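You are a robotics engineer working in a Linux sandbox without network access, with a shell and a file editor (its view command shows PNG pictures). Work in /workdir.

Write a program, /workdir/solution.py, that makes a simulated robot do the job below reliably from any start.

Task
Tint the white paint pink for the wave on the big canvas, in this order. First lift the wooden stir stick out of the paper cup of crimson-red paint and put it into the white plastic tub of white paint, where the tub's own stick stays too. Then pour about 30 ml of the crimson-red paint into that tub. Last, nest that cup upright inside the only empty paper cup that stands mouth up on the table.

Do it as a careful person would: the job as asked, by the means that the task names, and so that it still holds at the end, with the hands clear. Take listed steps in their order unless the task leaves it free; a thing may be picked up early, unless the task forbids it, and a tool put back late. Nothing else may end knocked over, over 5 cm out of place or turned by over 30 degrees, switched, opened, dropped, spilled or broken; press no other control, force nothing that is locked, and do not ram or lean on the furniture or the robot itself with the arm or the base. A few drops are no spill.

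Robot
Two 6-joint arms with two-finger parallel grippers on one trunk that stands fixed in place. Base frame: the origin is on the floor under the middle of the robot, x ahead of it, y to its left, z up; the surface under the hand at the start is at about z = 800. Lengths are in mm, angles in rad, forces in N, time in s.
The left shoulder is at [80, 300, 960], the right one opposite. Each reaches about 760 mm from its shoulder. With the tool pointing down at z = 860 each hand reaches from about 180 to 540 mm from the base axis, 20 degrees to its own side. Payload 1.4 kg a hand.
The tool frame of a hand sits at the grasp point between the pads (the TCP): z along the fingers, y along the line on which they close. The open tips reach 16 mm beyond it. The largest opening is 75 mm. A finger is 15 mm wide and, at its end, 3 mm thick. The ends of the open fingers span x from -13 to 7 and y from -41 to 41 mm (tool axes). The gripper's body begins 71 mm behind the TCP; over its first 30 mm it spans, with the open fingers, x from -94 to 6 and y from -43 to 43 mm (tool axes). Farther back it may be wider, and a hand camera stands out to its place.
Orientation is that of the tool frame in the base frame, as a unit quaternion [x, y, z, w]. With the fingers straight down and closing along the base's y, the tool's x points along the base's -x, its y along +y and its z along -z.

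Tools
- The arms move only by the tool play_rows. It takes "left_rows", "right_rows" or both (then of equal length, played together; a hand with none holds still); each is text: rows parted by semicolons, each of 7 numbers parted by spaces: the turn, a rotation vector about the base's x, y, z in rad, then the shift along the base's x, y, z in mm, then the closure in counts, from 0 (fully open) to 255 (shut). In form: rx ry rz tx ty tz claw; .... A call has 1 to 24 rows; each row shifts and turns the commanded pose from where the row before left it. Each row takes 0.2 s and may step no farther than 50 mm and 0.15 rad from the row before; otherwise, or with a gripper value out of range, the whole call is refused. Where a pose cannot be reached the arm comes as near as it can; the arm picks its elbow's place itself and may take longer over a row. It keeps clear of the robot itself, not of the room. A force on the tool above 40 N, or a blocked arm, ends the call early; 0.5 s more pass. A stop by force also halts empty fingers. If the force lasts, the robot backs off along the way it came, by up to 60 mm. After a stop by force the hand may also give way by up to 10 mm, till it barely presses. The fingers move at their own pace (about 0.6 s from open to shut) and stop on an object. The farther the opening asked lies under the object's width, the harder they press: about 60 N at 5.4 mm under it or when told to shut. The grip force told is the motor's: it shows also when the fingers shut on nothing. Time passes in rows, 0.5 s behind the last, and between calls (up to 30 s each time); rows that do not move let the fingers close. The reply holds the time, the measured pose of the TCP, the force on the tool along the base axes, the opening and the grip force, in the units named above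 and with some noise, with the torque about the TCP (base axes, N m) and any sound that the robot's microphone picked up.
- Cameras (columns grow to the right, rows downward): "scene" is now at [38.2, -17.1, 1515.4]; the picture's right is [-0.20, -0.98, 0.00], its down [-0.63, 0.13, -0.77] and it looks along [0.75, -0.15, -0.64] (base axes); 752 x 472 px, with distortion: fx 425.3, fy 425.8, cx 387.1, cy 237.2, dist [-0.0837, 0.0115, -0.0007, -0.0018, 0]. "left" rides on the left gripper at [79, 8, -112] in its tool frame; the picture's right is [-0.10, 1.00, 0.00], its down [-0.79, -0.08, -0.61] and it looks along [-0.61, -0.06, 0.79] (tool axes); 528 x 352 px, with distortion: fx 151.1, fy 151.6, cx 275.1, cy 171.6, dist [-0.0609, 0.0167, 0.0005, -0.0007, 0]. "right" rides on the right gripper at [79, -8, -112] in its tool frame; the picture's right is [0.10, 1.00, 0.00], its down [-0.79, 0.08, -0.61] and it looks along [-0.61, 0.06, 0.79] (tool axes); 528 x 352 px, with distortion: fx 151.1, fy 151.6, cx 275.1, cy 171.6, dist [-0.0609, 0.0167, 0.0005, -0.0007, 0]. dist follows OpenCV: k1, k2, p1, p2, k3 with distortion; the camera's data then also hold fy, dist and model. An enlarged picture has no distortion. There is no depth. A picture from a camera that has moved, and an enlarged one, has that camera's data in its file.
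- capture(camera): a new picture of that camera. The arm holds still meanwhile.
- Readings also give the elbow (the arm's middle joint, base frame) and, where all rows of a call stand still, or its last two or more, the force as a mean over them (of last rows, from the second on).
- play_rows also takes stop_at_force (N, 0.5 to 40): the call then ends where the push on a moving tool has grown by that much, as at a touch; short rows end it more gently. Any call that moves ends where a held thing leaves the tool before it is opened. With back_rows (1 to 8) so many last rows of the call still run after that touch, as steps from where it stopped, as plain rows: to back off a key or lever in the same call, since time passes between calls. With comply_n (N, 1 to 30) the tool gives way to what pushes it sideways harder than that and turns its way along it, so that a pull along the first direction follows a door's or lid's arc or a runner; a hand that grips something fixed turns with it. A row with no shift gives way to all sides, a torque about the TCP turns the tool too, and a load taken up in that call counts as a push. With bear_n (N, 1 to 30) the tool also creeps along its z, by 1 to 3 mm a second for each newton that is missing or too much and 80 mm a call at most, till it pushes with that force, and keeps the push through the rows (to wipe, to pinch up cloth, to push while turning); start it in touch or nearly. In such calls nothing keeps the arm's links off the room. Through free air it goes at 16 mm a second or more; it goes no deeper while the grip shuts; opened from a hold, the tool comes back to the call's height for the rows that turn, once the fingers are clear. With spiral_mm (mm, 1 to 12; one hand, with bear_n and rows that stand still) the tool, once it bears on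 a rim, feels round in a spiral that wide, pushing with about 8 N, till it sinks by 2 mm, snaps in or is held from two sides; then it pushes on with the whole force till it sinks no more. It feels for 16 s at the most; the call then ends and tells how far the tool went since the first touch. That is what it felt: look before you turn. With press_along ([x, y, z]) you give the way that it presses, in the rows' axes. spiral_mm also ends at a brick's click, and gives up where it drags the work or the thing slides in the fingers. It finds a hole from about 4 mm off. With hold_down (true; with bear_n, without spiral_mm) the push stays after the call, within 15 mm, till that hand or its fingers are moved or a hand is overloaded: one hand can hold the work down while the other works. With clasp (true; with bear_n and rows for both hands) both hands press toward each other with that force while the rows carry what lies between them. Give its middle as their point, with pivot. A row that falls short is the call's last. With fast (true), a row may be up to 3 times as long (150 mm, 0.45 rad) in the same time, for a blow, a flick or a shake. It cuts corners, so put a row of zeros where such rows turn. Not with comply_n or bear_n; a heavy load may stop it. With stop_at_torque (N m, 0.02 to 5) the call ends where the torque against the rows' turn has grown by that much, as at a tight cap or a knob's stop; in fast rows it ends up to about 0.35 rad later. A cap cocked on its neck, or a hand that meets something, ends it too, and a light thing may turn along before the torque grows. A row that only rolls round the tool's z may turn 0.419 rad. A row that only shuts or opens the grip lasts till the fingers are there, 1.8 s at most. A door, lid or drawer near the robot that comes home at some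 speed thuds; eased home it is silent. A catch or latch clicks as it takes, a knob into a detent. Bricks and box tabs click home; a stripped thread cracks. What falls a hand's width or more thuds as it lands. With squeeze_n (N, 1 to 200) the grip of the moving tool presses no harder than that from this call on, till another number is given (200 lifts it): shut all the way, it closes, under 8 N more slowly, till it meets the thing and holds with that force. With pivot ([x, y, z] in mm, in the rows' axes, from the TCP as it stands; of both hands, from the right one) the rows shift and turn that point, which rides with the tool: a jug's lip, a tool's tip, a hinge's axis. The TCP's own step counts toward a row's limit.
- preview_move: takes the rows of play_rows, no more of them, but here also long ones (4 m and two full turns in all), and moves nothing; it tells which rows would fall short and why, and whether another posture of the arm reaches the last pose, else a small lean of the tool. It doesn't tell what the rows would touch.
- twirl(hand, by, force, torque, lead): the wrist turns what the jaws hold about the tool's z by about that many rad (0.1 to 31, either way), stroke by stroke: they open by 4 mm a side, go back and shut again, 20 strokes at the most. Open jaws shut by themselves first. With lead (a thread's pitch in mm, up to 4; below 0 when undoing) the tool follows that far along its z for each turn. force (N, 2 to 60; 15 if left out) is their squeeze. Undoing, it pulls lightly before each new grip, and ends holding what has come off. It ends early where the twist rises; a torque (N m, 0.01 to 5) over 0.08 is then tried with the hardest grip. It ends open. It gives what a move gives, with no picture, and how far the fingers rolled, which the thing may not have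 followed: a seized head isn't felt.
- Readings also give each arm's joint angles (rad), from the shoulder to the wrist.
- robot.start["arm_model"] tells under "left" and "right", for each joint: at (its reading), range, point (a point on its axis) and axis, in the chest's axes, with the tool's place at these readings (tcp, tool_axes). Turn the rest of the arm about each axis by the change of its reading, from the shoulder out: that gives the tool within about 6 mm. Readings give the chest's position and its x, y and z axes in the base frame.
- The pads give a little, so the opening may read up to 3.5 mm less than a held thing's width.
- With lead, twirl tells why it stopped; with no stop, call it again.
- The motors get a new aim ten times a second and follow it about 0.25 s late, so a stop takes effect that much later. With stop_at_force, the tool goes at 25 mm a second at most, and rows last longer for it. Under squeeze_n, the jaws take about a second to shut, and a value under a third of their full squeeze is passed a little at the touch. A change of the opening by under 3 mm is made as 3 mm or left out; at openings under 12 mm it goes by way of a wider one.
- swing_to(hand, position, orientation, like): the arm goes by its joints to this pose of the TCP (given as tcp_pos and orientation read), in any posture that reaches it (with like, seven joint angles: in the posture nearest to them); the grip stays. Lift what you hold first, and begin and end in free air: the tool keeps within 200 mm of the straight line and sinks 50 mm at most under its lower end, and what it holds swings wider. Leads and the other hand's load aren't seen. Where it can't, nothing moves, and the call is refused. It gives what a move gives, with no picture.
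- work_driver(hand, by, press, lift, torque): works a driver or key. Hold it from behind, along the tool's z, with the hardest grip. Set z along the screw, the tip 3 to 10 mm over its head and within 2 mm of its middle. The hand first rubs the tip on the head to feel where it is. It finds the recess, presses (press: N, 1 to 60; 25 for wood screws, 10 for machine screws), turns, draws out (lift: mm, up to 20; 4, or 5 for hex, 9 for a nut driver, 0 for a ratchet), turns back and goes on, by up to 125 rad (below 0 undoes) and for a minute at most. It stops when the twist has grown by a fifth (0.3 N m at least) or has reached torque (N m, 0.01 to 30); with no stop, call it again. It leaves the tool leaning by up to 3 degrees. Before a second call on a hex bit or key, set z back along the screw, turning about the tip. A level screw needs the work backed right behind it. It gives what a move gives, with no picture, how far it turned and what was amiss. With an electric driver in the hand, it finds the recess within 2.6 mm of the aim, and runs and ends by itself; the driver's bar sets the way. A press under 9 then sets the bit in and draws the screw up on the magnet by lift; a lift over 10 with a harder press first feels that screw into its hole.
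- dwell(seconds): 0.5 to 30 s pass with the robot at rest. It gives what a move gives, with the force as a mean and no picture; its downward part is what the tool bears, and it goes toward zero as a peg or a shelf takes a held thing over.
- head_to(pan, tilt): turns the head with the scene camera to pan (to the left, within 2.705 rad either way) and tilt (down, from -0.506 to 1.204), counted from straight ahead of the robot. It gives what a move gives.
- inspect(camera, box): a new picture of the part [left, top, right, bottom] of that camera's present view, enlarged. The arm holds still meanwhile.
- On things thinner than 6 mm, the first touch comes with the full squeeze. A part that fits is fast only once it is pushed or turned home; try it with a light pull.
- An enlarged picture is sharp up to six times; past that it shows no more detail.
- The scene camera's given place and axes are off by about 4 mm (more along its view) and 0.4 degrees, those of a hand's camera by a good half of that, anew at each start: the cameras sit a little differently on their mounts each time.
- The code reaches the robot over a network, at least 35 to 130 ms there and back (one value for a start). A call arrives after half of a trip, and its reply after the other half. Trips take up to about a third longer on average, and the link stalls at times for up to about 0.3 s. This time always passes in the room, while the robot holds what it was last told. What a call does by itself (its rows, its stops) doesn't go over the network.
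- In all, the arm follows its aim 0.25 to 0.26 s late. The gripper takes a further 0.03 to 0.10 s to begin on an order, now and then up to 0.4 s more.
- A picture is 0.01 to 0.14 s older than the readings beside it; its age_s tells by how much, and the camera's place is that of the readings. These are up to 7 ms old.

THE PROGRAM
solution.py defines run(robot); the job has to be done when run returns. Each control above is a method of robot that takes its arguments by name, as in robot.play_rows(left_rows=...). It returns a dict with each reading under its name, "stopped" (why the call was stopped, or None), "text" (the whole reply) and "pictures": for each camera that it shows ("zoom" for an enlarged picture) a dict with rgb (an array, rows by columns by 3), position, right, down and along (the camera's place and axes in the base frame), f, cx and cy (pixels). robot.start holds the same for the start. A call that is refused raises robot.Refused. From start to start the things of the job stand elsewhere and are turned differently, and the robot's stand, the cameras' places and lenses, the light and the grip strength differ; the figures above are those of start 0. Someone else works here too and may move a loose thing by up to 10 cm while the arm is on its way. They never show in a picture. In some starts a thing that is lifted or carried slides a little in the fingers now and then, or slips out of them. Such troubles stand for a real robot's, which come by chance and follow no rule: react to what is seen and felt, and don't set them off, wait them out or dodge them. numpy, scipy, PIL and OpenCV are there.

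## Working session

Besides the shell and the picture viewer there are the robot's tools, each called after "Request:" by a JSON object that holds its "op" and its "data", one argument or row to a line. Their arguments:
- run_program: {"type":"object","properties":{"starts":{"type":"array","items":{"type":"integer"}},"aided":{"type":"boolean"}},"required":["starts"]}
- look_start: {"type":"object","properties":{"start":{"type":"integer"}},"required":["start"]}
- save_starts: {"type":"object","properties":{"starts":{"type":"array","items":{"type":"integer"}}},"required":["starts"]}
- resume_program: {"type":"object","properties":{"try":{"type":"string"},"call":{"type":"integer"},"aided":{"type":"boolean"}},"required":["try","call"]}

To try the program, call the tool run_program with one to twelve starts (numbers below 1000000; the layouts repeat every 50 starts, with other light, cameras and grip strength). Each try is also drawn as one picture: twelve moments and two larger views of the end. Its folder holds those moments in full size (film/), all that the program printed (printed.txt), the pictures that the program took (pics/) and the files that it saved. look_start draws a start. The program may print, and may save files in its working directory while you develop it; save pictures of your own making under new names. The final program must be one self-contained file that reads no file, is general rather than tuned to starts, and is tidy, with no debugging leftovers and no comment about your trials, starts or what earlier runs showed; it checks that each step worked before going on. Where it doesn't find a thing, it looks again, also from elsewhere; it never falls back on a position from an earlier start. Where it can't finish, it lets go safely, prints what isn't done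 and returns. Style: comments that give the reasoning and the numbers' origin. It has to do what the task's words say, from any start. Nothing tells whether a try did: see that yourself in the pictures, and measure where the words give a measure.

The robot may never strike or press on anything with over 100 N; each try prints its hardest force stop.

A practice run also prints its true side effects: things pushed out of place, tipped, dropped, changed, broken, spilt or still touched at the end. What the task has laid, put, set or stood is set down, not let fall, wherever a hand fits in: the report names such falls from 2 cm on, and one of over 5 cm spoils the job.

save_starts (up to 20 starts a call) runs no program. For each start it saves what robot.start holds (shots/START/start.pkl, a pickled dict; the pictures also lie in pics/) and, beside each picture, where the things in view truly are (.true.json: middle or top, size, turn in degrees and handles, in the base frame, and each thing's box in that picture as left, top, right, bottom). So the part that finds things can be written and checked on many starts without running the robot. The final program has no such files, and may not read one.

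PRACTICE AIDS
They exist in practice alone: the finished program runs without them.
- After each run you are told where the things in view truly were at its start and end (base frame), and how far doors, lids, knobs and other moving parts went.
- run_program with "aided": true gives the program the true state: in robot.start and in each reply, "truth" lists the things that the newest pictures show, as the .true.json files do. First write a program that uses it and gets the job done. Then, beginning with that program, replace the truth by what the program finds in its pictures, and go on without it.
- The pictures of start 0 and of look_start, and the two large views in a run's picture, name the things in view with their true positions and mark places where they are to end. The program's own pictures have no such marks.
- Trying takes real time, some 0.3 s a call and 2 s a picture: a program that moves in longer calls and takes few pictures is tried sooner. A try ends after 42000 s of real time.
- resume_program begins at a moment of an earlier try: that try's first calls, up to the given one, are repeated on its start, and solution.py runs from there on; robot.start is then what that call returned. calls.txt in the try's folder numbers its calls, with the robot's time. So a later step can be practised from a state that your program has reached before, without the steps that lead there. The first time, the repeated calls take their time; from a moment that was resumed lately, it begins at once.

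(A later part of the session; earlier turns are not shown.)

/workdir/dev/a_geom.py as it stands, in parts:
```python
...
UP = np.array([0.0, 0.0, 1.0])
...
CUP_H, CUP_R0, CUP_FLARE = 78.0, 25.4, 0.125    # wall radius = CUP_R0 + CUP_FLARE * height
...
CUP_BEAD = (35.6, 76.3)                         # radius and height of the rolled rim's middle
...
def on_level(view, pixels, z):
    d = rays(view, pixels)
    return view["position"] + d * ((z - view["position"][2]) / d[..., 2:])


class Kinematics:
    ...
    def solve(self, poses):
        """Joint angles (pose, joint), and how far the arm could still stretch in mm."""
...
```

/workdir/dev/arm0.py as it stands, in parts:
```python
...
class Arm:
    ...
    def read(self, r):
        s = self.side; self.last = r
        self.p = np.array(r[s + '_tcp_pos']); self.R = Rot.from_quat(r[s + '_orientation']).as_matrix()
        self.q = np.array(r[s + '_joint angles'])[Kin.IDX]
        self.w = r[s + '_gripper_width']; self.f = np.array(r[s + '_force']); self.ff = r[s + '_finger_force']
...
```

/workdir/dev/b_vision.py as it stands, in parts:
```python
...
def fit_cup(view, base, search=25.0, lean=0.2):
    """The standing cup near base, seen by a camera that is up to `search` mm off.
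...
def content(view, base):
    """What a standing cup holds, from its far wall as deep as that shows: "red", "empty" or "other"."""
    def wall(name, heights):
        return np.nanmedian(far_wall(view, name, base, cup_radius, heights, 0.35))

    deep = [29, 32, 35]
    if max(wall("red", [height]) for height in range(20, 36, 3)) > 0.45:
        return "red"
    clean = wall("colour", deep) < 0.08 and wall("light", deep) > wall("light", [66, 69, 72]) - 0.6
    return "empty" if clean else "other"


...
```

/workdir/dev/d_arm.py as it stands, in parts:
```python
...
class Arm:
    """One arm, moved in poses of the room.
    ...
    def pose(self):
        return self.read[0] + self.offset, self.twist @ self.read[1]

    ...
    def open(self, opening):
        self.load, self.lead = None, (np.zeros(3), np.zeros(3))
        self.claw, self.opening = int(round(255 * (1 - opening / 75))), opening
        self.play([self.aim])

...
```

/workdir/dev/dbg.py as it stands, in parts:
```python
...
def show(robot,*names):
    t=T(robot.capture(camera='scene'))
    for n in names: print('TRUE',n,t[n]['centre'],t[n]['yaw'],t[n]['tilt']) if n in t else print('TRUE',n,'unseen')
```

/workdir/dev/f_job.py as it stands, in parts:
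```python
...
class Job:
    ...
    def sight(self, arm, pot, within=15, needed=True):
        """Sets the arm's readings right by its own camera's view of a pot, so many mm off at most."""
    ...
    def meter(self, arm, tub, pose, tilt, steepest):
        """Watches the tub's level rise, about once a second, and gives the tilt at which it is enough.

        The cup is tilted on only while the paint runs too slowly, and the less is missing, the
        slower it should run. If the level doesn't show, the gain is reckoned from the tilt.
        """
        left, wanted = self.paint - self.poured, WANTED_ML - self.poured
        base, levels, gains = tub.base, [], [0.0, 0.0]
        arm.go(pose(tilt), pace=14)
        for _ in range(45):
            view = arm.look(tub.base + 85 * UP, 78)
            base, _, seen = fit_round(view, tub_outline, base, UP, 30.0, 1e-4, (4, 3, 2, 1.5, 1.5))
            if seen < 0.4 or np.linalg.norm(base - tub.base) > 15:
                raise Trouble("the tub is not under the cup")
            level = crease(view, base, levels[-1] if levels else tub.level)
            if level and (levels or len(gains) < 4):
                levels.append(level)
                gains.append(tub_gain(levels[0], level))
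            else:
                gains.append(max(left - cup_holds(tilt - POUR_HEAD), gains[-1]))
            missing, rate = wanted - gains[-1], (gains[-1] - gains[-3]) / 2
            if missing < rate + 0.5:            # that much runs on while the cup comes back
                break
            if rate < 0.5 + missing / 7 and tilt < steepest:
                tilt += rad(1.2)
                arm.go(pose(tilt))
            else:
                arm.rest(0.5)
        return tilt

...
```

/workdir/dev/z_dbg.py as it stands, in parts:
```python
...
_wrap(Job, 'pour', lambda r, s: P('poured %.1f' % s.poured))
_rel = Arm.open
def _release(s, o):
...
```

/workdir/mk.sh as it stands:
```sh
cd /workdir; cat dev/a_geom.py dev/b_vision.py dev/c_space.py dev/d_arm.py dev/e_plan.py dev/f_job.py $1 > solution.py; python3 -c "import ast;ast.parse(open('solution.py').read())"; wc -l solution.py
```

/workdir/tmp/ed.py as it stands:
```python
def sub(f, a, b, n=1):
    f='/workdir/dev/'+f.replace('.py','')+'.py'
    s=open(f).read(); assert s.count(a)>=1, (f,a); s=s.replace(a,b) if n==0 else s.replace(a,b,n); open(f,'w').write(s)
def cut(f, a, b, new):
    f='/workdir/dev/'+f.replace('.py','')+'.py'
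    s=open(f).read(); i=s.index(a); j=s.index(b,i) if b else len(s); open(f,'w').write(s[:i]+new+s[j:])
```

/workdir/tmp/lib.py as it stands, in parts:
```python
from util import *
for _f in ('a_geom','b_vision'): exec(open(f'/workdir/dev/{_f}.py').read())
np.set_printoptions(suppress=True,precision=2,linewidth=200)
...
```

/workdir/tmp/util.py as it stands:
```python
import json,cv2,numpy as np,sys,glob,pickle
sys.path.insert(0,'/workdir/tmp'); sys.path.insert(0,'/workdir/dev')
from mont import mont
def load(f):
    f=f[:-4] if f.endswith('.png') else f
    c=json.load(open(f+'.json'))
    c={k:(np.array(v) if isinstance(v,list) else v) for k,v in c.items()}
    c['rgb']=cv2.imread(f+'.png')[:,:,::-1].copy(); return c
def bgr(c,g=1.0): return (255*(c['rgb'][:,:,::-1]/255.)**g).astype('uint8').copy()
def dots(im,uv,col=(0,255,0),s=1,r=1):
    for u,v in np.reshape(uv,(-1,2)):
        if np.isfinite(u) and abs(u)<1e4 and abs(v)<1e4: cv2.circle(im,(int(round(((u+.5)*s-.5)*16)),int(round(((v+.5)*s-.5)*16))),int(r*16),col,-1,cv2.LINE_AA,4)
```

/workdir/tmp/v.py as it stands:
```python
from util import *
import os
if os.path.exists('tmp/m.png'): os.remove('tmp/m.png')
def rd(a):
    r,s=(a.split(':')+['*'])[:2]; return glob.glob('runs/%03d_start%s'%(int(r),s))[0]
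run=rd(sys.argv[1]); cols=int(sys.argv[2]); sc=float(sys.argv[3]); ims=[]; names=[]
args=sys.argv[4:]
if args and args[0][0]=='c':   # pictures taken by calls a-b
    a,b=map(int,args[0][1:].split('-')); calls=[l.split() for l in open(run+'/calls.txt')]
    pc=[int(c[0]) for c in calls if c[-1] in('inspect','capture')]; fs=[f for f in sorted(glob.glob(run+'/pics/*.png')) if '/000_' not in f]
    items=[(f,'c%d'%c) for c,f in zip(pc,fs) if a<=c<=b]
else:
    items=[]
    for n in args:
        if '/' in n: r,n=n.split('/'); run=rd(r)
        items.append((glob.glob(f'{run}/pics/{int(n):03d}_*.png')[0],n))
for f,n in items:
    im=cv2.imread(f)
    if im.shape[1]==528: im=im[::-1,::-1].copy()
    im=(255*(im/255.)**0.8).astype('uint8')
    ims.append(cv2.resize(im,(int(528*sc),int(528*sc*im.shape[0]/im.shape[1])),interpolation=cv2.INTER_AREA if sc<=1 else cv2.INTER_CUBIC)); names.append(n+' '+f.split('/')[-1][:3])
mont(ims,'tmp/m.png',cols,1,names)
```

```bash
cd /workdir; for d in runs/037_start*; do echo -n "$(basename $d): "; grep "load " $d/log.txt | python3 -c "
import sys,re,numpy as np
o=[]
for l in sys.stdin:
    m=re.search(r'load (\w+) \[([^\]]*)\] \[([^\]]*)\] w ([\d.]+)',l)
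    if not m: continue
    f=np.array(m.group(2).split(),float); a=np.sin(np.radians(np.array(m.group(3).split(),float)))
    ax=np.array([-np.sqrt(max(1-a@a,0)),a[0],a[1]])
    o.append('%s%.0f/%.0f/%.0f'%(m.group(1)[0],-f@ax,np.degrees(np.arcsin(a[0])),np.degrees(np.arcsin(a[1]))))
print(' '.join(o))
"; done; awk '$1>=25 && $1<=62' runs/037_start65/log.txt | cut -c1-200; tail -22 runs/037_start88/log.txt | cut -c1-200
```

```text
037_start32: s127/1/-62 s131/0/-58 c70/2/-37 c69/2/-37 c71/2/-41 c69/1/-46 c70/2/-46
037_start50: s125/1/-58 s130/0/-50 c64/0/-24 c68/0/-20 c68/0/-20 c68/0/-20 c68/1/-21 c69/0/-23 c70/-0/-23 c69/-0/-23 c69/-0/-22
037_start60: s123/-0/-61 s126/-0/-56 c69/-0/-18 c68/0/-18 c69/-0/-18 c70/0/-19 c68/0/-20
037_start65: s125/1/-60 s127/1/-64 c64/-0/-28 c69/-1/-19 c69/-0/-20 c70/-1/-20 c70/-0/-19 c69/-0/-20
037_start70: s123/1/-62 s138/0/-58 c74/-6/-21 c64/0/-24 c64/0/-24 c63/0/-24 c64/2/-28 c64/2/-28 c64/3/-28 c67/3/-34
037_start71: s126/0/-59 s134/1/-57 c71/0/-18 c70/0/-18 c70/0/-18 c70/0/-19 c70/0/-17
037_start79: s127/0/-57 s130/-0/-56 c64/-1/-29 c80/-6/-20 c64/1/-24 c64/1/-26 c64/0/-27 c64/-0/-26 c63/0/-26 c64/0/-27 c62/4/-27 c62/4/-26
037_start83: s124/0/-58 s135/0/-52 c70/-1/-18 c70/-4/-14 c70/-4/-14 c70/-5/-8 c69/-6/-9
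037_start87: s125/0/-62 s128/-0/-57 c68/1/-18 c68/0/-20 c68/-0/-19 c70/1/-19 c68/1/-19
037_start88: s127/0/-62 s131/-0/-60 c69/-0/-19 c70/3/-20 c70/2/-20 c70/2/-20 c70/2/-20
 26   sight [-0.9  0.7  1. ] ax [-0.9  0.3] off [  8.1   1.  -11.8] twist [ 1.1  3.2 -0. ] tcp-base [-53.6  34.4 118.5]
 28 reach l [655.  -95.7 908.1] az-32 p20 miss [-0.2 -0.3 -1. ] tw [-0.   0.1 -0. ] lead [ 1.  -0.1  0.3] slack 40
 30   sight [ 0.3 -0.4 -0.2] ax [ 0.5 -0.2] off [  6.9   1.8 -12.1] twist [ 0.9  2.7 -0. ] tcp-base [-44.1  28.4 107.2]
 32 reach l [654.1 -95.3 907.5] az-32 p20 miss [ 0.6 -0.1  0.4] tw [-0.1 -0.1 -0. ] lead [ 1.  -0.1  0.3] slack 38
 34 shut l 14.6 [655.2 -95.6 908.2] az-32 p20
 35    TRUTH magenta stir stick [651.0, -95.0, 960.0] 147.0 54 [899.0, 1022.0]
 36    weak fit_stick 0.77
 36    weak fit_stick 0.6
 36    weak fit_stick 0.69
 36    weak fit_stick 0.64
 36    weak fit_stick 0.47
 36    weak fit_stick 0.64
 36   load stick [ 72.   -1.6 102.8] [  0.8 -59.7] w 14.6
 37    TRUTH magenta stir stick [653.0, -95.0, 1012.0] 147.0 54 [951.0, 1073.0]
 38    TRUTH magenta stir stick [412.0, -66.0, 1016.0] 127.0 69 [945.0, 1086.0]
 38 reach l [ 402.2  -55.9 1061.3] az-57 p34 miss [ 2.1 -0.  -0.5] tw [0.1 0.1 0.4] lead [-0.7 -0.1  0.7] slack 114
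 41   sight [ -2.8 -10.1  -2.5] ax [0.9 0.3] off [  5.5  10.7 -10.7] twist [1.1 1.8 0. ] tcp-base [-110.4  138.8  262.1]
 42    weak fit_stick 0.77
 42    weak fit_stick 0.75
 42    weak fit_stick 0.77
 42    weak fit_stick 0.76
 42    weak fit_stick 0.77
 42    weak fit_stick 0.78
 42    weak fit_stick 0.76
 42   load stick [ 56.1  -2.  113.9] [  1.2 -64.5] w 14.6
 43    TRUTH magenta stir stick [486.0, -190.0, 1009.0] 125.0 69 [939.0, 1079.0]
 44    TRUTH magenta stir stick [486.0, -192.0, 988.0] 124.0 70 [917.0, 1059.0]
 45    TRUTH magenta stir stick [487.0, -192.0, 992.0] 125.0 69 [922.0, 1062.0]
 45 reach l [ 478.4 -173.3 1042. ] az-57 p34 miss [-0.1 -0.1 -1.2] tw [-0.2 -0.   0. ] lead [-0.8 -0.1  4.6] slack 11
 46    TRUTH magenta stir stick [486.0, -193.0, 946.0] 125.0 69 [876.0, 1016.0]
 46 reach l [ 478.4 -173.3  995. ] az-57 p34 miss [-0.9 -0.4 -0.2] tw [-0.3 -0.  -0.1] lead [-0.8 -0.1  4.6] slack 33
 48    weak fit_round 0.79
 48   sight [ 2.5 -1.5 -0.4] ax [-0.3  1.2] off [ 4.2  8.  -9.8] twist [2.3 2.2 0. ] tcp-base [-37.1   9.5 195.6]
 49    TRUTH magenta stir stick [486.0, -193.0, 879.0] 124.0 67 [810.0, 949.0]
 49 reach l [ 478.4 -173.3  922. ] az-57 p34 miss [-0.9 -0.8  5.1] tw [-0.4 -0.3 -0.4] lead [-0.   0.5  0.5] slack 65
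 49 release stick [ 511.8 -228.6  817.7] tilt 31.3
 50    TRUTH magenta stir stick [492.0, -182.0, 863.0] 118.0 52 [803.0, 923.0]
 52 reach l [ 320.  430. 1040.] az10 p45 miss [-0.1  0.2 -0.4] tw [-0.   0.1 -0.2] lead [0. 0. 0.] slack 150
 58 survey [('other', [785.0, -66.0], [184.0], 39.5, 0), ('red', [698.0, -123.0], [], 47.6, 0), ('empty', [784.0, 59.0], [], 20.5, 0), ('other', [912.0, -87.0], [166.0], 41.6, 0), ('tub', [513.0, -186
 58 survey [('other', [785.0, -66.0], [184.0], 39.5, 0), ('red', [698.0, -123.0], [], 47.6, 0), ('empty', [784.0, 59.0], [], 20.5, 0), ('other', [912.0, -87.0], [166.0], 41.6, 0), ('tub', [513.0, -186
 58 survey [('other', [785.0, -66.0], [184.0], 39.5, 0), ('red', [698.0, -123.0], [], 47.6, 0), ('empty', [784.0, 59.0], [], 20.5, 0), ('other', [912.0, -87.0], [166.0], 41.6, 0), ('tub', [513.0, -186
 60 reach r [ 619.1 -107.2  988.5] az-12 p28 miss [-0.5  1.6 -0.9] tw [0.1 0.3 0.3] lead [ 0.4 -1.3  0.7] slack 69
141   sight [-7.3 -0.6 -4.8] ax [ 0.4 -0.4] off [ 4.  14.3  5.3] twist [-1.4 -0.9  0. ] tcp-base [-186.6   40.4  218.2]
142   load cup [63.7 -2.4 30.3] [  2.5 -20. ] w 58.4
143    TRUTH magenta paint cup [781.0, 125.0, 951.0] 89.0 6 [907.0, 994.0]
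144    TRUTH magenta paint cup [782.0, 128.0, 949.0] 89.0 5 [905.0, 992.0]
144 reach l [782.7 145.  978.9] az-12 p13 miss [1.2 0.4 0.6] tw [-0.1  0.1 -0.1] lead [ 3.6  1.9 10.7] slack 5
146   sight [0.8 1.  2.3] ax [0.1 0. ] off [ 2.9 13.2  3. ] twist [-1.3 -1.   0. ] tcp-base [-38.9   7.6 176.9]
147    TRUTH magenta paint cup [803.0, 127.0, 930.0] 89.0 11 [883.0, 977.0]
148    TRUTH magenta paint cup [802.0, 127.0, 925.0] 89.0 11 [878.0, 971.0]
149    TRUTH magenta paint cup [800.0, 128.0, 921.0] 89.0 10 [875.0, 967.0]
149 reach l [800.1 141.3 956.9] az-12 p7 miss [-2.1  0.4 -7.4] tw [0.3 0.8 0. ] lead [ 4.1  0.6 19.9] slack 7
151   sight [-0.5 -3.4  1.1] ax [0.2 0.1] off [ 2.9 16.5  1.8] twist [-1.3 -1.2 -0. ] tcp-base [-24.    7.7 148.6]
152    TRUTH magenta paint cup [806.0, 126.0, 907.0] 89.0 11 [860.0, 953.0]
153    TRUTH magenta paint cup [805.0, 126.0, 903.0] 89.0 11 [856.0, 949.0]
153 reach l [802.  140.9 928.9] az-12 p7 miss [-0.2  1.1  1.5] tw [-0.2 -0.4  0.3] lead [ 3.2 -0.3 16.2] slack 7
155   sight [-0.1 -0.8  0. ] ax [-0.1  0.1] off [ 3.3 17.1  1.9] twist [-1.2 -1.   0. ] tcp-base [-19.9   5.5 130.1]
156    TRUTH magenta paint cup [807.0, 124.0, 890.0] 89.0 11 [843.0, 937.0]
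157 reach l [804.4 140.3 907.1] az-12 p7 miss [ 1.3 -0.5  8.3] tw [-0.1 -1.1 -0.2] lead [ 1.9 -0.2  1.8] slack 5
158 release cup [828.5 135.2 848.1] tilt 14.0
158   true [807.0, 123.0, 889.0] 11 [842.0, 935.0]
159    TRUTH magenta paint cup [811.0, 123.0, 868.0] 85.0 1 [828.0, 907.0]
162 reach l [ 320.  430. 1040.] az10 p45 miss [-1.   1.   1.4] tw [-0.1 -0.3  0.1] lead [ 0.8 -0.8 -1.1] slack 153
168 survey [('nested red', [822.0, 136.0], [], None, 0), ('other', [789.0, 46.0], [186.0], 25.7, 0), ('other', [917.0, 25.0], [166.0], 41.1, 0), ('empty', [1023.0, -2.0], [154.0], 47.2, 0), ('tub', [5
```

```bash
cd /workdir; ls runs/037_start70; grep -nE "^(195|196|199|200|201|229|230|231)\b" runs/037_start70/calls.txt | cut -c1-700; grep -h "survey" runs/03*_start*/log.txt | grep -E "'empty'.*'empty'" | cut -c1-260 | sort -u -k3 | head -40
```

```text
calls.txt
film
film.png
log.txt
pics
printed.txt
solution.py
195:195 241.3 s play_rows
196:196 242.3 s play_rows
199:199 246.4 s play_rows
200:200 247.5 s play_rows
201:201 248.8 s play_rows
229:229 288.4 s play_rows
230:230 289.4 s play_rows
231:231 290.3 s play_rows
126 survey [('empty', [750.0, 143.0], [], 24.4, 0), ('other', [739.0, 33.0], [184.0], 39.1, 0), ('other', [867.0, 11.0], [166.0], 41.0, 0), ('empty', [973.0, -16.0], [152.0], 47.0, 0), ('tub', [466.0, -88.0], [114.0, 170.0], 68.2, 615)]
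 60 survey [('empty', [750.0, 143.0], [], 24.4, 0), ('other', [739.0, 33.0], [184.0], 39.1, 0), ('red', [652.0, -25.0], [], 45.3, 0), ('other', [867.0, 11.0], [166.0], 41.0, 0), ('empty', [973.0, -16.0], [152.0], 47.0, 0), ('tub', [466.0, -88.0], [114.0, 170.0
 14 survey [('empty', [750.0, 143.0], [], 25.3, 0), ('other', [739.0, 33.0], [186.0], 44.5, 0), ('other', [867.0, 11.0], [166.0], 41.0, 0), ('red', [652.0, -25.0], [148.0], 45.7, 0), ('empty', [973.0, -16.0], [152.0], 46.9, 0), ('tub', [466.0, -88.0], [110.0],
135 survey [('empty', [814.0, 135.0], [], 23.2, 0), ('other', [787.0, 32.0], [184.0], 25.1, 0), ('other', [913.0, 10.0], [166.0], 41.1, 0), ('empty', [1017.0, -18.0], [152.0], 47.0, 0), ('tub', [516.0, -85.0], [108.0], 67.0, 360)]
 14 survey [('empty', [814.0, 135.0], [], 23.2, 0), ('red', [700.0, -25.0], [148.0], 47.9, 0), ('other', [787.0, 32.0], [186.0], 25.5, 0), ('other', [913.0, 10.0], [166.0], 41.0, 0), ('empty', [1017.0, -18.0], [152.0], 47.0, 0), ('tub', [516.0, -85.0], [110.0]
 62 survey [('empty', [814.0, 135.0], [], 23.2, 0), ('red', [700.0, -25.0], [], 47.5, 0), ('other', [787.0, 32.0], [184.0], 25.1, 0), ('other', [913.0, 10.0], [166.0], 41.1, 0), ('empty', [1017.0, -18.0], [152.0], 47.0, 0), ('tub', [516.0, -85.0], [108.0], 63.
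103 survey [('empty', [819.0, 106.0], [], 23.2, 0), ('other', [787.0, 16.0], [182.0], 25.4, 0), ('other', [915.0, -6.0], [164.0], 41.4, 0), ('empty', [1021.0, -34.0], [150.0], 47.1, 0), ('tub', [515.0, -100.0], [138.0], 67.4, 496)]
 60 survey [('empty', [819.0, 106.0], [], 23.2, 0), ('other', [787.0, 16.0], [182.0], 25.4, 0), ('red', [700.0, -40.0], [], 38.4, 0), ('other', [915.0, -6.0], [164.0], 41.4, 0), ('empty', [1021.0, -34.0], [150.0], 47.1, 0), ('tub', [515.0, -100.0], [138.0], 63
266 survey [('empty', [819.0, 106.0], [], 23.3, 0), ('other', [787.0, 16.0], [180.0], 26.0, 0), ('red', [564.0, 17.0], [], 39.2, 0), ('other', [915.0, -6.0], [164.0], 41.4, 0), ('empty', [1021.0, -34.0], [150.0], 47.2, 0), ('tub', [515.0, -100.0], [140.0], 63.
 14 survey [('empty', [819.0, 106.0], [], 23.3, 0), ('other', [787.0, 16.0], [186.0], 24.7, 0), ('red', [700.0, -40.0], [146.0], 39.7, 0), ('other', [915.0, -6.0], [164.0], 41.3, 0), ('empty', [1021.0, -34.0], [150.0], 47.2, 0), ('tub', [515.0, -100.0], [110.0
225 survey [('empty', [820.0, 106.0], [], 23.3, 0), ('other', [787.0, 16.0], [180.0], 25.7, 0), ('other', [915.0, -6.0], [164.0], 41.4, 0), ('red', [604.0, -19.0], [], 39.2, 0), ('empty', [1021.0, -34.0], [150.0], 47.2, 0), ('tub', [515.0, -101.0], [140.0], 63
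142 survey [('empty', [820.0, 106.0], [], 23.3, 0), ('other', [787.0, 16.0], [180.0], 25.9, 0), ('other', [915.0, -6.0], [164.0], 41.4, 0), ('red', [643.0, -8.0], [], 39.1, 0), ('empty', [1021.0, -34.0], [150.0], 47.2, 0), ('tub', [515.0, -101.0], [140.0], 63.
182 survey [('empty', [820.0, 106.0], [], 23.3, 0), ('other', [787.0, 16.0], [180.0], 26.0, 0), ('other', [915.0, -6.0], [164.0], 41.5, 0), ('red', [622.0, -10.0], [], 39.2, 0), ('empty', [1021.0, -34.0], [150.0], 47.2, 0), ('tub', [515.0, -101.0], [140.0], 63
305 survey [('empty', [820.0, 106.0], [], 23.3, 0), ('other', [787.0, 16.0], [180.0], 26.1, 0), ('other', [915.0, -6.0], [164.0], 41.4, 0), ('red', [465.0, -4.0], [], 39.1, 0), ('empty', [1021.0, -34.0], [150.0], 47.2, 0), ('tub', [515.0, -100.0], [140.0], 63.
 63 survey [('empty', [820.0, 106.0], [], 23.3, 0), ('other', [787.0, 16.0], [182.0], 25.6, 0), ('red', [700.0, -40.0], [], 39.3, 0), ('other', [915.0, -6.0], [164.0], 41.3, 0), ('empty', [1021.0, -34.0], [150.0], 47.2, 0), ('tub', [515.0, -101.0], [140.0], 63
 14 survey [('empty', [820.0, 106.0], [], 23.3, 0), ('other', [787.0, 16.0], [186.0], 25.3, 0), ('red', [701.0, -40.0], [146.0], 39.7, 0), ('other', [915.0, -6.0], [164.0], 41.4, 0), ('empty', [1021.0, -34.0], [150.0], 47.2, 0), ('tub', [515.0, -100.0], [112.0
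136 survey [('empty', [822.0, 137.0], [], 23.7, 0), ('other', [789.0, 46.0], [186.0], 44.2, 0), ('other', [917.0, 25.0], [166.0], 41.1, 0), ('empty', [1023.0, -2.0], [154.0], 47.1, 0), ('tub', [515.0, -74.0], [116.0, 154.0], 67.1, 611)]
 14 survey [('empty', [822.0, 137.0], [], 23.7, 0), ('red', [701.0, -12.0], [150.0], 46.6, 0), ('other', [789.0, 46.0], [188.0], 26.0, 0), ('other', [917.0, 25.0], [166.0], 41.1, 0), ('empty', [1023.0, -2.0], [154.0], 47.1, 0), ('tub', [515.0, -74.0], [110.0],
 59 survey [('empty', [822.0, 137.0], [], 23.7, 0), ('red', [701.0, -12.0], [], 46.2, 0), ('other', [789.0, 46.0], [186.0], 44.2, 0), ('other', [917.0, 25.0], [166.0], 41.1, 0), ('empty', [1023.0, -2.0], [154.0], 47.1, 0), ('tub', [515.0, -74.0], [116.0, 154.0
139 survey [('other', [728.0, 35.0], [184.0], 38.0, 0), ('other', [854.0, 14.0], [166.0], 40.8, 0), ('empty', [628.0, 114.0], [], 20.8, 0), ('empty', [958.0, -13.0], [154.0], 46.8, 0), ('tub', [458.0, -84.0], [112.0, 172.0], 67.1, 631)]
 62 survey [('other', [728.0, 35.0], [184.0], 38.0, 0), ('red', [642.0, -22.0], [], 44.7, 0), ('other', [854.0, 14.0], [166.0], 40.8, 0), ('empty', [628.0, 114.0], [], 20.8, 0), ('empty', [958.0, -13.0], [154.0], 46.8, 0), ('tub', [458.0, -84.0], [112.0, 172.0
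 14 survey [('other', [728.0, 35.0], [188.0], 43.3, 0), ('red', [642.0, -22.0], [150.0], 45.1, 0), ('other', [854.0, 14.0], [166.0], 40.7, 0), ('empty', [628.0, 114.0], [], 20.7, 0), ('empty', [958.0, -13.0], [154.0], 46.8, 0), ('tub', [458.0, -84.0], [110.0],
 44 survey [('other', [732.0, 35.0], [186.0], 22.3, 0), ('red', [646.0, -22.0], [148.0], 45.5, 0), ('empty', [665.0, 181.0], [], 22.4, 0), ('other', [859.0, 14.0], [166.0], 40.9, 0), ('empty', [964.0, -13.0], [152.0], 46.8, 0), ('tub', [462.0, -85.0], [110.0],
 59 survey [('other', [732.0, 35.0], [186.0], 43.9, 0), ('red', [646.0, -22.0], [148.0], 45.5, 0), ('empty', [665.0, 181.0], [], 21.7, 0), ('other', [859.0, 14.0], [166.0], 40.9, 0), ('empty', [964.0, -13.0], [152.0], 46.8, 0), ('tub', [462.0, -85.0], [110.0],
 89 survey [('other', [732.0, 35.0], [186.0], 44.0, 0), ('red', [646.0, -22.0], [148.0], 45.5, 0), ('empty', [665.0, 181.0], [], 21.9, 0), ('other', [859.0, 14.0], [166.0], 41.0, 0), ('empty', [964.0, -13.0], [152.0], 46.8, 0), ('tub', [462.0, -85.0], [110.0],
 14 survey [('other', [732.0, 35.0], [186.0], 44.2, 0), ('red', [646.0, -22.0], [148.0], 45.5, 0), ('empty', [665.0, 181.0], [], 21.8, 0), ('other', [859.0, 14.0], [166.0], 40.9, 0), ('empty', [964.0, -13.0], [152.0], 46.8, 0), ('tub', [462.0, -85.0], [110.0],
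 74 survey [('other', [732.0, 35.0], [186.0], 44.3, 0), ('red', [646.0, -22.0], [148.0], 45.5, 0), ('empty', [665.0, 181.0], [], 22.7, 0), ('other', [859.0, 14.0], [166.0], 40.9, 0), ('empty', [964.0, -13.0], [152.0], 46.8, 0), ('tub', [462.0, -85.0], [110.0],
 14 survey [('other', [732.0, 35.0], [186.0], 44.3, 0), ('red', [646.0, -22.0], [148.0], 45.5, 0), ('empty', [665.0, 181.0], [], 22.8, 0), ('other', [859.0, 14.0], [166.0], 40.9, 0), ('empty', [964.0, -13.0], [152.0], 46.8, 0), ('tub', [462.0, -85.0], [110.0],
 29 survey [('other', [732.0, 35.0], [186.0], 44.3, 0), ('red', [646.0, -22.0], [148.0], 45.5, 0), ('empty', [665.0, 181.0], [], 24.7, 0), ('other', [859.0, 14.0], [166.0], 41.0, 0), ('empty', [964.0, -13.0], [152.0], 46.8, 0), ('tub', [462.0, -85.0], [110.0],
134 survey [('other', [733.0, 35.0], [184.0], 38.7, 0), ('empty', [665.0, 181.0], [], 22.6, 0), ('other', [859.0, 14.0], [166.0], 40.9, 0), ('empty', [964.0, -13.0], [152.0], 46.8, 0), ('tub', [462.0, -85.0], [114.0], 67.7, 594)]
 59 survey [('other', [733.0, 35.0], [184.0], 38.7, 0), ('empty', [665.0, 181.0], [], 22.6, 0), ('red', [646.0, -22.0], [], 45.0, 0), ('other', [859.0, 14.0], [166.0], 40.9, 0), ('empty', [964.0, -13.0], [152.0], 46.8, 0), ('tub', [462.0, -85.0], [114.0], 63.5
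133 survey [('other', [733.0, 39.0], [184.0], 38.5, 0), ('other', [860.0, 17.0], [166.0], 40.7, 0), ('empty', [714.0, 147.0], [], 24.4, 0), ('empty', [965.0, -10.0], [152.0], 46.8, 0), ('tub', [460.0, -81.0], [110.0], 66.9, 599)]
 59 survey [('other', [733.0, 39.0], [184.0], 38.5, 0), ('other', [860.0, 17.0], [166.0], 40.7, 0), ('empty', [714.0, 147.0], [], 24.4, 0), ('red', [646.0, -19.0], [], 43.0, 0), ('empty', [965.0, -10.0], [152.0], 46.8, 0), ('tub', [460.0, -81.0], [110.0], 63.5
 14 survey [('other', [733.0, 39.0], [186.0], 43.6, 0), ('other', [860.0, 17.0], [166.0], 40.8, 0), ('empty', [714.0, 147.0], [], 25.4, 0), ('red', [646.0, -19.0], [150.0], 43.4, 0), ('empty', [965.0, -10.0], [152.0], 46.9, 0), ('tub', [460.0, -81.0], [110.0],
 61 survey [('other', [736.0, -16.0], [184.0], 44.4, 0), ('red', [651.0, -70.0], [], 46.1, 0), ('other', [864.0, -38.0], [166.0], 41.1, 0), ('empty', [650.0, 110.0], [], 20.7, 0), ('empty', [969.0, -66.0], [152.0], 47.1, 0), ('tub', [464.0, -135.0], [116.0], 6
 14 survey [('other', [736.0, -16.0], [186.0], 39.8, 0), ('red', [650.0, -74.0], [150.0], 46.6, 0), ('other', [864.0, -38.0], [166.0], 41.1, 0), ('empty', [650.0, 110.0], [], 21.5, 0), ('empty', [969.0, -66.0], [152.0], 47.1, 0), ('tub', [464.0, -135.0], [110.
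 14 survey [('other', [737.0, -16.0], [186.0], 40.0, 0), ('red', [649.0, -73.0], [148.0], 45.6, 0), ('other', [864.0, -37.0], [166.0], 41.2, 0), ('empty', [699.0, 100.0], [], 23.4, 0), ('empty', [970.0, -65.0], [152.0], 47.2, 0), ('tub', [464.0, -134.0], [110.
145 survey [('other', [737.0, -16.0], [], 40.0, 0), ('other', [865.0, -37.0], [166.0], 41.2, 0), ('empty', [699.0, 100.0], [], 25.2, 0), ('empty', [970.0, -65.0], [152.0], 47.2, 0), ('tub', [464.0, -134.0], [116.0, 142.0], 67.4, 477)]
 62 survey [('other', [737.0, -16.0], [], 40.0, 0), ('other', [865.0, -37.0], [166.0], 41.2, 0), ('red', [649.0, -73.0], [], 45.3, 0), ('empty', [699.0, 100.0], [], 25.2, 0), ('empty', [970.0, -65.0], [152.0], 47.2, 0), ('tub', [464.0, -134.0], [116.0, 142.0],
121 survey [('other', [737.0, -17.0], [184.0], 44.4, 0), ('other', [864.0, -38.0], [166.0], 41.0, 0), ('empty', [650.0, 110.0], [], 20.6, 0), ('empty', [969.0, -66.0], [152.0], 47.1, 0), ('tub', [464.0, -135.0], [116.0, 146.0], 69.0, 457)]
```

```bash
cd /workdir; grep -h "survey" runs/0[23]*_start*/log.txt | python3 -c "
import sys,re,collections
c=collections.Counter()
for l in sys.stdin:
    for m in re.finditer(r\"\('(\w+)', \[([\d.-]+), ([\d.-]+)\], \[([^\]]*)\]\",l):
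        if m.group(1)=='empty': c[(float(m.group(2))>900, bool(m.group(4)))]+=1
print(c)"; ls runs/037_start88/pics | head -24; python3 tmp/v.py 037:88 4 0.5 c9-14; cat tmp/t7.py | head -40
```

```text
Counter({(False, False): 386, (True, True): 152})
000_left.json
000_left.png
000_right.json
000_right.png
000_scene.json
000_scene.png
003_zoom.json
003_zoom.png
007_zoom.json
007_zoom.png
009_scene.json
009_scene.png
010_zoom.json
010_zoom.png
011_zoom.json
011_zoom.png
012_zoom.json
012_zoom.png
013_zoom.json
013_zoom.png
014_zoom.json
014_zoom.png
015_zoom.json
015_zoom.png
from lib import *
exec(open('dev/e_plan.py').read().split('# ---------------------------------------------------------------- paint')[1])
ims=[]
def strip(v,b,name):
    hs=np.arange(60,14,-0.15); an=np.pi+np.linspace(-.9,.9,200)
    uv=project(v,ring(b,UP,cup_radius(hs[:,None])-.5,hs[:,None],an,v['position'])).astype('float32')
    im=cv2.remap(bgr(v,0.55),uv[...,0],uv[...,1],cv2.INTER_CUBIC)
    for h in range(15,60,5): y=int((60-h)/.15); cv2.line(im,(0,y),(12,y),(255,255,0)); cv2.putText(im,str(h),(13,y+4),0,.35,(255,255,0))
    cv2.putText(im,name,(40,12),0,.4,(0,0,0)); return im
for r in sys.argv[1:]:
    fs=sorted(glob.glob(f'runs/{r}/pics/*.png')); sc=[i for i,f in enumerate(fs) if 'scene' in f]
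    for k,(a,nested) in enumerate(((sc[2],0),(sc[-1],1))):
        for f in fs[a+1:a+9]:
            v=load(f)
            if v['rgb'].shape[1]==528 or 'scene' in f: break
            c=on_level(v,np.array([376,236.]),800+0.7*78)-0.7*78*UP
            b,_,seen=fit_cup(v,c,lean=1e-4)
            if seen<.6: continue
            i=inner_cup(v,b) if nested else b if content(v,b)=='red' else None
            if i is not None: ims.append(strip(v,i,r[4:]+' %.1f'%cup_level(v,i))); break
mont(ims,'tmp/m.png',6,1)
print([(h,round(cup_holds(0,h))) for h in range(22,52,2)])
```

View /workdir/tmp/m.png

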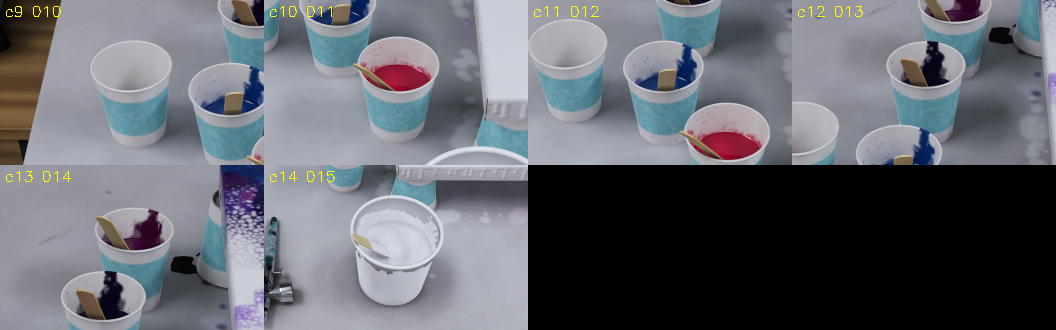

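```bash
cd /workdir/tmp; cat > e51.py <<'EOF'
from ed import *
sub('b_vision','''    deep = [29, 32, 35]
    if max''','''    sight = view["position"] - base - CUP_H * UP
    deep = max(CUP_H + 5 - 2 * CUP_BEAD[0] * 0.9 * sight[2] / np.hypot(*sight[:2]), 29) + np.array([0, 3, 6])
    if max''')
EOF
python3 e51.py; cd ..; cat tmp/lib.py | head -20; cat > tmp/t20.py <<'EOF'
from lib import *
import collections
C=collections.Counter()
for r in sorted(glob.glob('runs/03[4-7]_start*')):
    fs=sorted(glob.glob(f'{r}/pics/*.png')); sc=[i for i,f in enumerate(fs) if 'scene' in f]
    if len(sc)<2: continue
    a=sc[1]; o=[]
    for f in fs[a+1:a+9]:
        v=load(f)
        if v['rgb'].shape[1]==528 and abs(v['position'][2]-1515)>40 or 'scene' in f: break
        c=on_level(v,np.array(v['rgb'].shape[1::-1])/2,800+0.7*78)-0.7*78*UP
        b,_,seen=fit_cup(v,c,lean=1e-4)
        if seen<.65: continue
        s=v['position']-b-CUP_H*UP
        o.append('%s %.0f,%.0f d%.0f'%(content(v,b),b[0],b[1],CUP_H + 5 - 2 * CUP_BEAD[0] * 0.9 * s[2] / np.hypot(*s[:2])))
    print(r[5:],'; '.join(o))
EOF
cd tmp; cd ..; PYTHONPATH=tmp python3 tmp/t20.py; grep -rh "joints allow" runs/0*/printed.txt runs/0*/log.txt 2>/dev/null | cut -c1-330 | sort | uniq -c | sort -rn | head -8
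```

```text
from util import *
for _f in ('a_geom','b_vision'): exec(open(f'/workdir/dev/{_f}.py').read())
np.set_printoptions(suppress=True,precision=2,linewidth=200)
S9=(1,8,14,20,30,38,15,26,33,37)
def truth9(s): return json.load(open(f'runs/009_start{s}/truth.json'))
def foot(t,n): return np.array([*t[n]['centre'][:2],800.])
def draw(v,curves,g=0.8,s=1):
    im=bgr(v,g)
    if s!=1: im=cv2.resize(im,None,fx=s,fy=s,interpolation=cv2.INTER_CUBIC)
    for c in curves: dots(im,project(v,c[0] if isinstance(c,tuple) else c),(0,0,255),s,1.0)
    return im
def plot(series,w=700,h=350,ylim=None):
    im=np.full((h,w,3),255,np.uint8); X=np.concatenate([s[0] for s in series]); Y=np.concatenate([s[1] for s in series])
    x0,x1=np.nanmin(X),np.nanmax(X); y0,y1=ylim or (np.nanmin(Y),np.nanmax(Y))
    for k,(x,y) in enumerate(series):
        col=[int(c) for c in cv2.cvtColor(np.uint8([[[k*37%180,255,200]]]),cv2.COLOR_HSV2BGR)[0,0]]
        p=np.stack([40+(np.array(x)-x0)/(x1-x0)*(w-50),h-20-(np.nan_to_num(y)-y0)/(y1-y0)*(h-30)],1)
        cv2.polylines(im,[(p*16).astype('int32')],False,col,1,cv2.LINE_AA,4)
    for t in np.linspace(0,1,7):
        cv2.putText(im,'%.4g'%(x0+t*(x1-x0)),(int(25+t*(w-60)),h-4),0,.4,(0,0,0)); cv2.putText(im,'%.3g'%(y0+t*(y1-y0)),(0,int(h-18-t*(h-30))),0,.4,(0,0,0))
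      1 zero [0.1 0.1 0.1] [0. 0. 0.] [1.044, 1.098, 0.0, 0.284, 1.318, 2.143, -0.459] ["left joints allow a turn about the tool's z of[1.571, 0.0]"]
      1 right joints allow a turn about the tool's z of: [2.094, -2.094]
      1 left joints allow a turn about the tool's z of: [1.571, 0.0]
      1 ['stopped', 'text', 'time', 'left_tcp_pos', 'left_orientation', 'left_force', 'left_wrist_torque', 'left_gripper_width', 'left_finger_force', 'left_joint angles', 'left_elbow', 'right_tcp_pos', 'right_orientation', 'right_force', 'right_wrist_torque', 'right_gripper_width', 'right_finger_force', 'right_joint angles', 'right_elbo
      1 -60 120 48 [-60.1 116.7  42.7] [ 0.02   0.005 -0.005] [1.03, 0.325, 0.0, 1.419, 0.962, 2.142, -0.482] ["left joints allow a turn about the tool's z of[1.571, -2.618]"]
      1 -30 60 24 [-29.2  58.7  15.6] [0.023 0.008 0.   ] [1.037, 0.616, 0.0, 1.093, 1.011, 2.143, -0.469] ["left joints allow a turn about the tool's z of[1.571, -2.618]"]Traceback (most recent call last):
  File "/workdir/tmp/t20.py", line 1, in <module>
    from lib import *
  File "/workdir/tmp/lib.py", line 1, in <module>
    from util import *
  File "/workdir/tmp/util.py", line 1, in <module>
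    import json,cv2,numpy as np,sys,glob,pickle
ModuleNotFoundError: No module named 'cv2'
```

```bash
cd /workdir; echo $PYTHONPATH; python3 tmp/t20.py; grep -rh "out of reach" runs/0*/printed.txt runs/0*/log.txt 2>/dev/null | cut -c1-330 | head -12
```

```text
034_start17 other 677,-17 d21; other 803,-38 d31; empty 651,111 d19; red 592,-74 d12; other 907,-65 d37; red 592,-74 d12
034_start18 other 678,-12 d21; other 805,-33 d31; empty 675,98 d21; red 595,-69 d12; other 910,-60 d37; red 595,-69 d12
034_start19 other 782,-14 d29; empty 690,137 d23; red 696,-70 d23; other 907,-35 d37; other 1011,-62 d42; red 696,-70 d23
034_start2 other 775,-65 d29; empty 712,89 d25; red 690,-122 d23; other 901,-86 d37; red 690,-122 d23
034_start21 other 768,-16 d28; red 682,-73 d22; empty 712,93 d24; other 893,-37 d36; red 682,-73 d22
034_start22 empty 739,141 d28; other 728,32 d26; other 853,11 d35; red 642,-25 d18; other 957,-16 d40; red 643,-25 d18
034_start23 other 795,-42 d31; other 670,-20 d20; empty 686,88 d22; red 584,-77 d11; other 899,-69 d37; red 584,-77 d11
034_start38 empty 815,106 d32; other 783,16 d29; red 696,-40 d23; other 907,-6 d37; other 1009,-34 d42; red 696,-40 d23
035_start21 other 769,-16 d28; red 683,-73 d22; empty 712,93 d24; other 894,-37 d36; red 683,-73 d22
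035_start24 other 778,-14 d29; red 693,-71 d23; empty 724,96 d26; other 903,-34 d37; red 693,-71 d23
035_start25 other 674,-19 d20; other 801,-40 d31; empty 659,77 d19; red 588,-76 d11; other 904,-68 d37; red 589,-76 d11
035_start27 other 725,35 d25; red 640,-22 d17; empty 659,179 d22; other 852,14 d34; other 954,-13 d40; red 640,-22 d17
036_start27 other 725,35 d25; red 640,-22 d17; empty 659,179 d22; other 852,14 d34; other 954,-13 d40; red 640,-22 d17
036_start28 other 723,38 d25; other 848,17 d34; empty 703,145 d25; red 637,-19 d17; other 952,-10 d40; red 637,-19 d17
036_start29 other 772,-73 d29; red 686,-130 d23; empty 760,84 d28; other 897,-95 d37; red 687,-130 d23
036_start31 other 725,35 d25; red 639,-22 d17; other 851,14 d34; empty 625,114 d16; other 956,-13 d39; red 639,-22 d17
036_start32 other 803,-31 d30; other 677,-11 d20; empty 708,92 d23; red 591,-68 d11; other 907,-57 d37; red 592,-68 d11
036_start34 other 725,33 d26; red 641,-24 d18; empty 696,188 d25; other 852,12 d35; other 955,-14 d40; red 640,-25 d18
036_start35 other 777,-15 d29; red 691,-72 d22; empty 695,91 d23; other 903,-35 d37; red 691,-72 d22
036_start36 other 730,-16 d26; red 645,-72 d18; other 855,-37 d34; empty 693,99 d23; other 959,-64 d40; red 645,-72 d18
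036_start39 other 804,-35 d31; other 679,-13 d21; empty 669,125 d21; red 594,-70 d12; other 908,-62 d38; red 594,-70 d12
037_start32 other 803,-31 d30; other 677,-11 d20; empty 708,92 d23; red 592,-68 d11; other 907,-57 d37; red 592,-68 d11
037_start50 other 772,-69 d28; red 686,-126 d22; empty 761,24 d27; other 897,-90 d36; red 686,-126 d22
037_start60 other 767,-10 d29; red 681,-67 d22; empty 789,115 d31; other 893,-32 d37; other 999,-59 d42; red 681,-67 d22
037_start65 other 778,-65 d29; red 692,-122 d23; empty 778,59 d29; other 904,-86 d37; red 692,-122 d23
037_start70 other 833,-12 d33; red 748,-70 d27; empty 774,110 d29; other 958,-33 d40; red 747,-70 d27
037_start71 other 777,-19 d29; red 692,-75 d22; empty 720,90 d25; other 903,-40 d37; red 692,-75 d22
037_start79 other 778,-64 d29; empty 766,94 d28; red 694,-121 d23; other 905,-85 d37; red 694,-121 d23
037_start83 other 824,-26 d32; red 736,-83 d26; empty 731,52 d25; other 950,-47 d39; red 737,-83 d26
037_start87 empty 812,134 d32; red 699,-25 d22; other 783,32 d29; other 910,10 d37; other 1013,-18 d42; red 699,-25 d22
037_start88 empty 810,135 d33; red 694,-12 d23; other 779,45 d30; other 904,25 d37; other 1008,-2 d42; red 694,-12 d23
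left t 45.3 cmd [800. 125. 960.] err [-8.2 -0.5 -5.1] rot [ 0.4  0.6 -0.2] q [ 0.23  1.37  0.29  0.13  1.54 -0.01] f [-4.4  1.4  0.5] w 75.0 0.1 {'left hand out of reach, approached as far as the arm can': 'row 1 (row 1: the arm is stretched; short by 6.0 mm and 0.0 rad)'}
left t 46.1 cmd [820. 125. 960.] err [-28.3  -0.5  -5.1] rot [ 0.5  0.8 -0.2] q [ 0.23  1.37  0.28  0.14  1.54 -0.01] f [-1.7 -0.2  0. ] w 75.0 0.0 {'left hand out of reach, approached as far as the arm can': 'row 1 (row 1: the arm is stretched; short by 21.0 mm and 0.0 rad)'}
Setback: the empty cup is out of reach
Setback: the empty cup is out of reach
Setback: the empty cup is out of reach
Setback: the empty cup is out of reach
Setback: the empty cup is out of reach
TROUBLE 177 the empty cup is out of reach
TROUBLE 306 the empty cup is out of reach
TROUBLE 434 the empty cup is out of reach
TROUBLE 562 the empty cup is out of reach
TROUBLE 690 the empty cup is out of reach
```

```bash
cd /workdir/tmp; cat > e52.py <<'EOF'
from ed import *
sub('b_vision','''    """What a standing cup holds, from its far wall as deep as that shows: "red", "empty" or "other"."""''',
'''    """What a standing cup holds: "red", "empty" or "other", from its far wall as deep as the near rim lets it show."""''')
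sub('z_dbg','''_rel = Arm.open''','''_J = open('joints.txt', 'w'); _pl = Arm.play
def _play(s, cmds, **o):
    before = s.kinematics.solve([s.read])[0][0]; cb = s.kinematics.solve([s.command])[0][0]
    _pl(s, cmds, **o)
    q, st = s.kinematics.solve([cmds[-1], s.read])
    print(_json.dumps(dict(n=_n[0], side=s.side, load=s.load and s.load.kind, rows=len(cmds), before=before.tolist(), cb=cb.tolist(), cmd=q[0].tolist(), read=q[1].tolist(), stretch=st.tolist(), ways=s.ways.tolist(), lead=np.r_[s.lead].tolist(), cp=cmds[-1][0].tolist(), rp=s.read[0].tolist(), goal=_T.get('goal'), j=s.reply[s.side + '_joint angles'], short=s.command is s.read)), file=_J, flush=True)
Arm.play = _play
_af = Arm.against_friction
def _against(s, pose, b, a): _T['goal'] = [pose[0].tolist(), a.tolist()]; return _af(s, pose, b, a)
Arm.against_friction = _against
_rel = Arm.open''')
sub('f_job','if missing < rate + 0.5:            # that much','if missing < rate:                  # that much')
EOF
python3 e52.py; cd ..; sh mk.sh dev/z_dbg.py
```

```text
1620 solution.py
```

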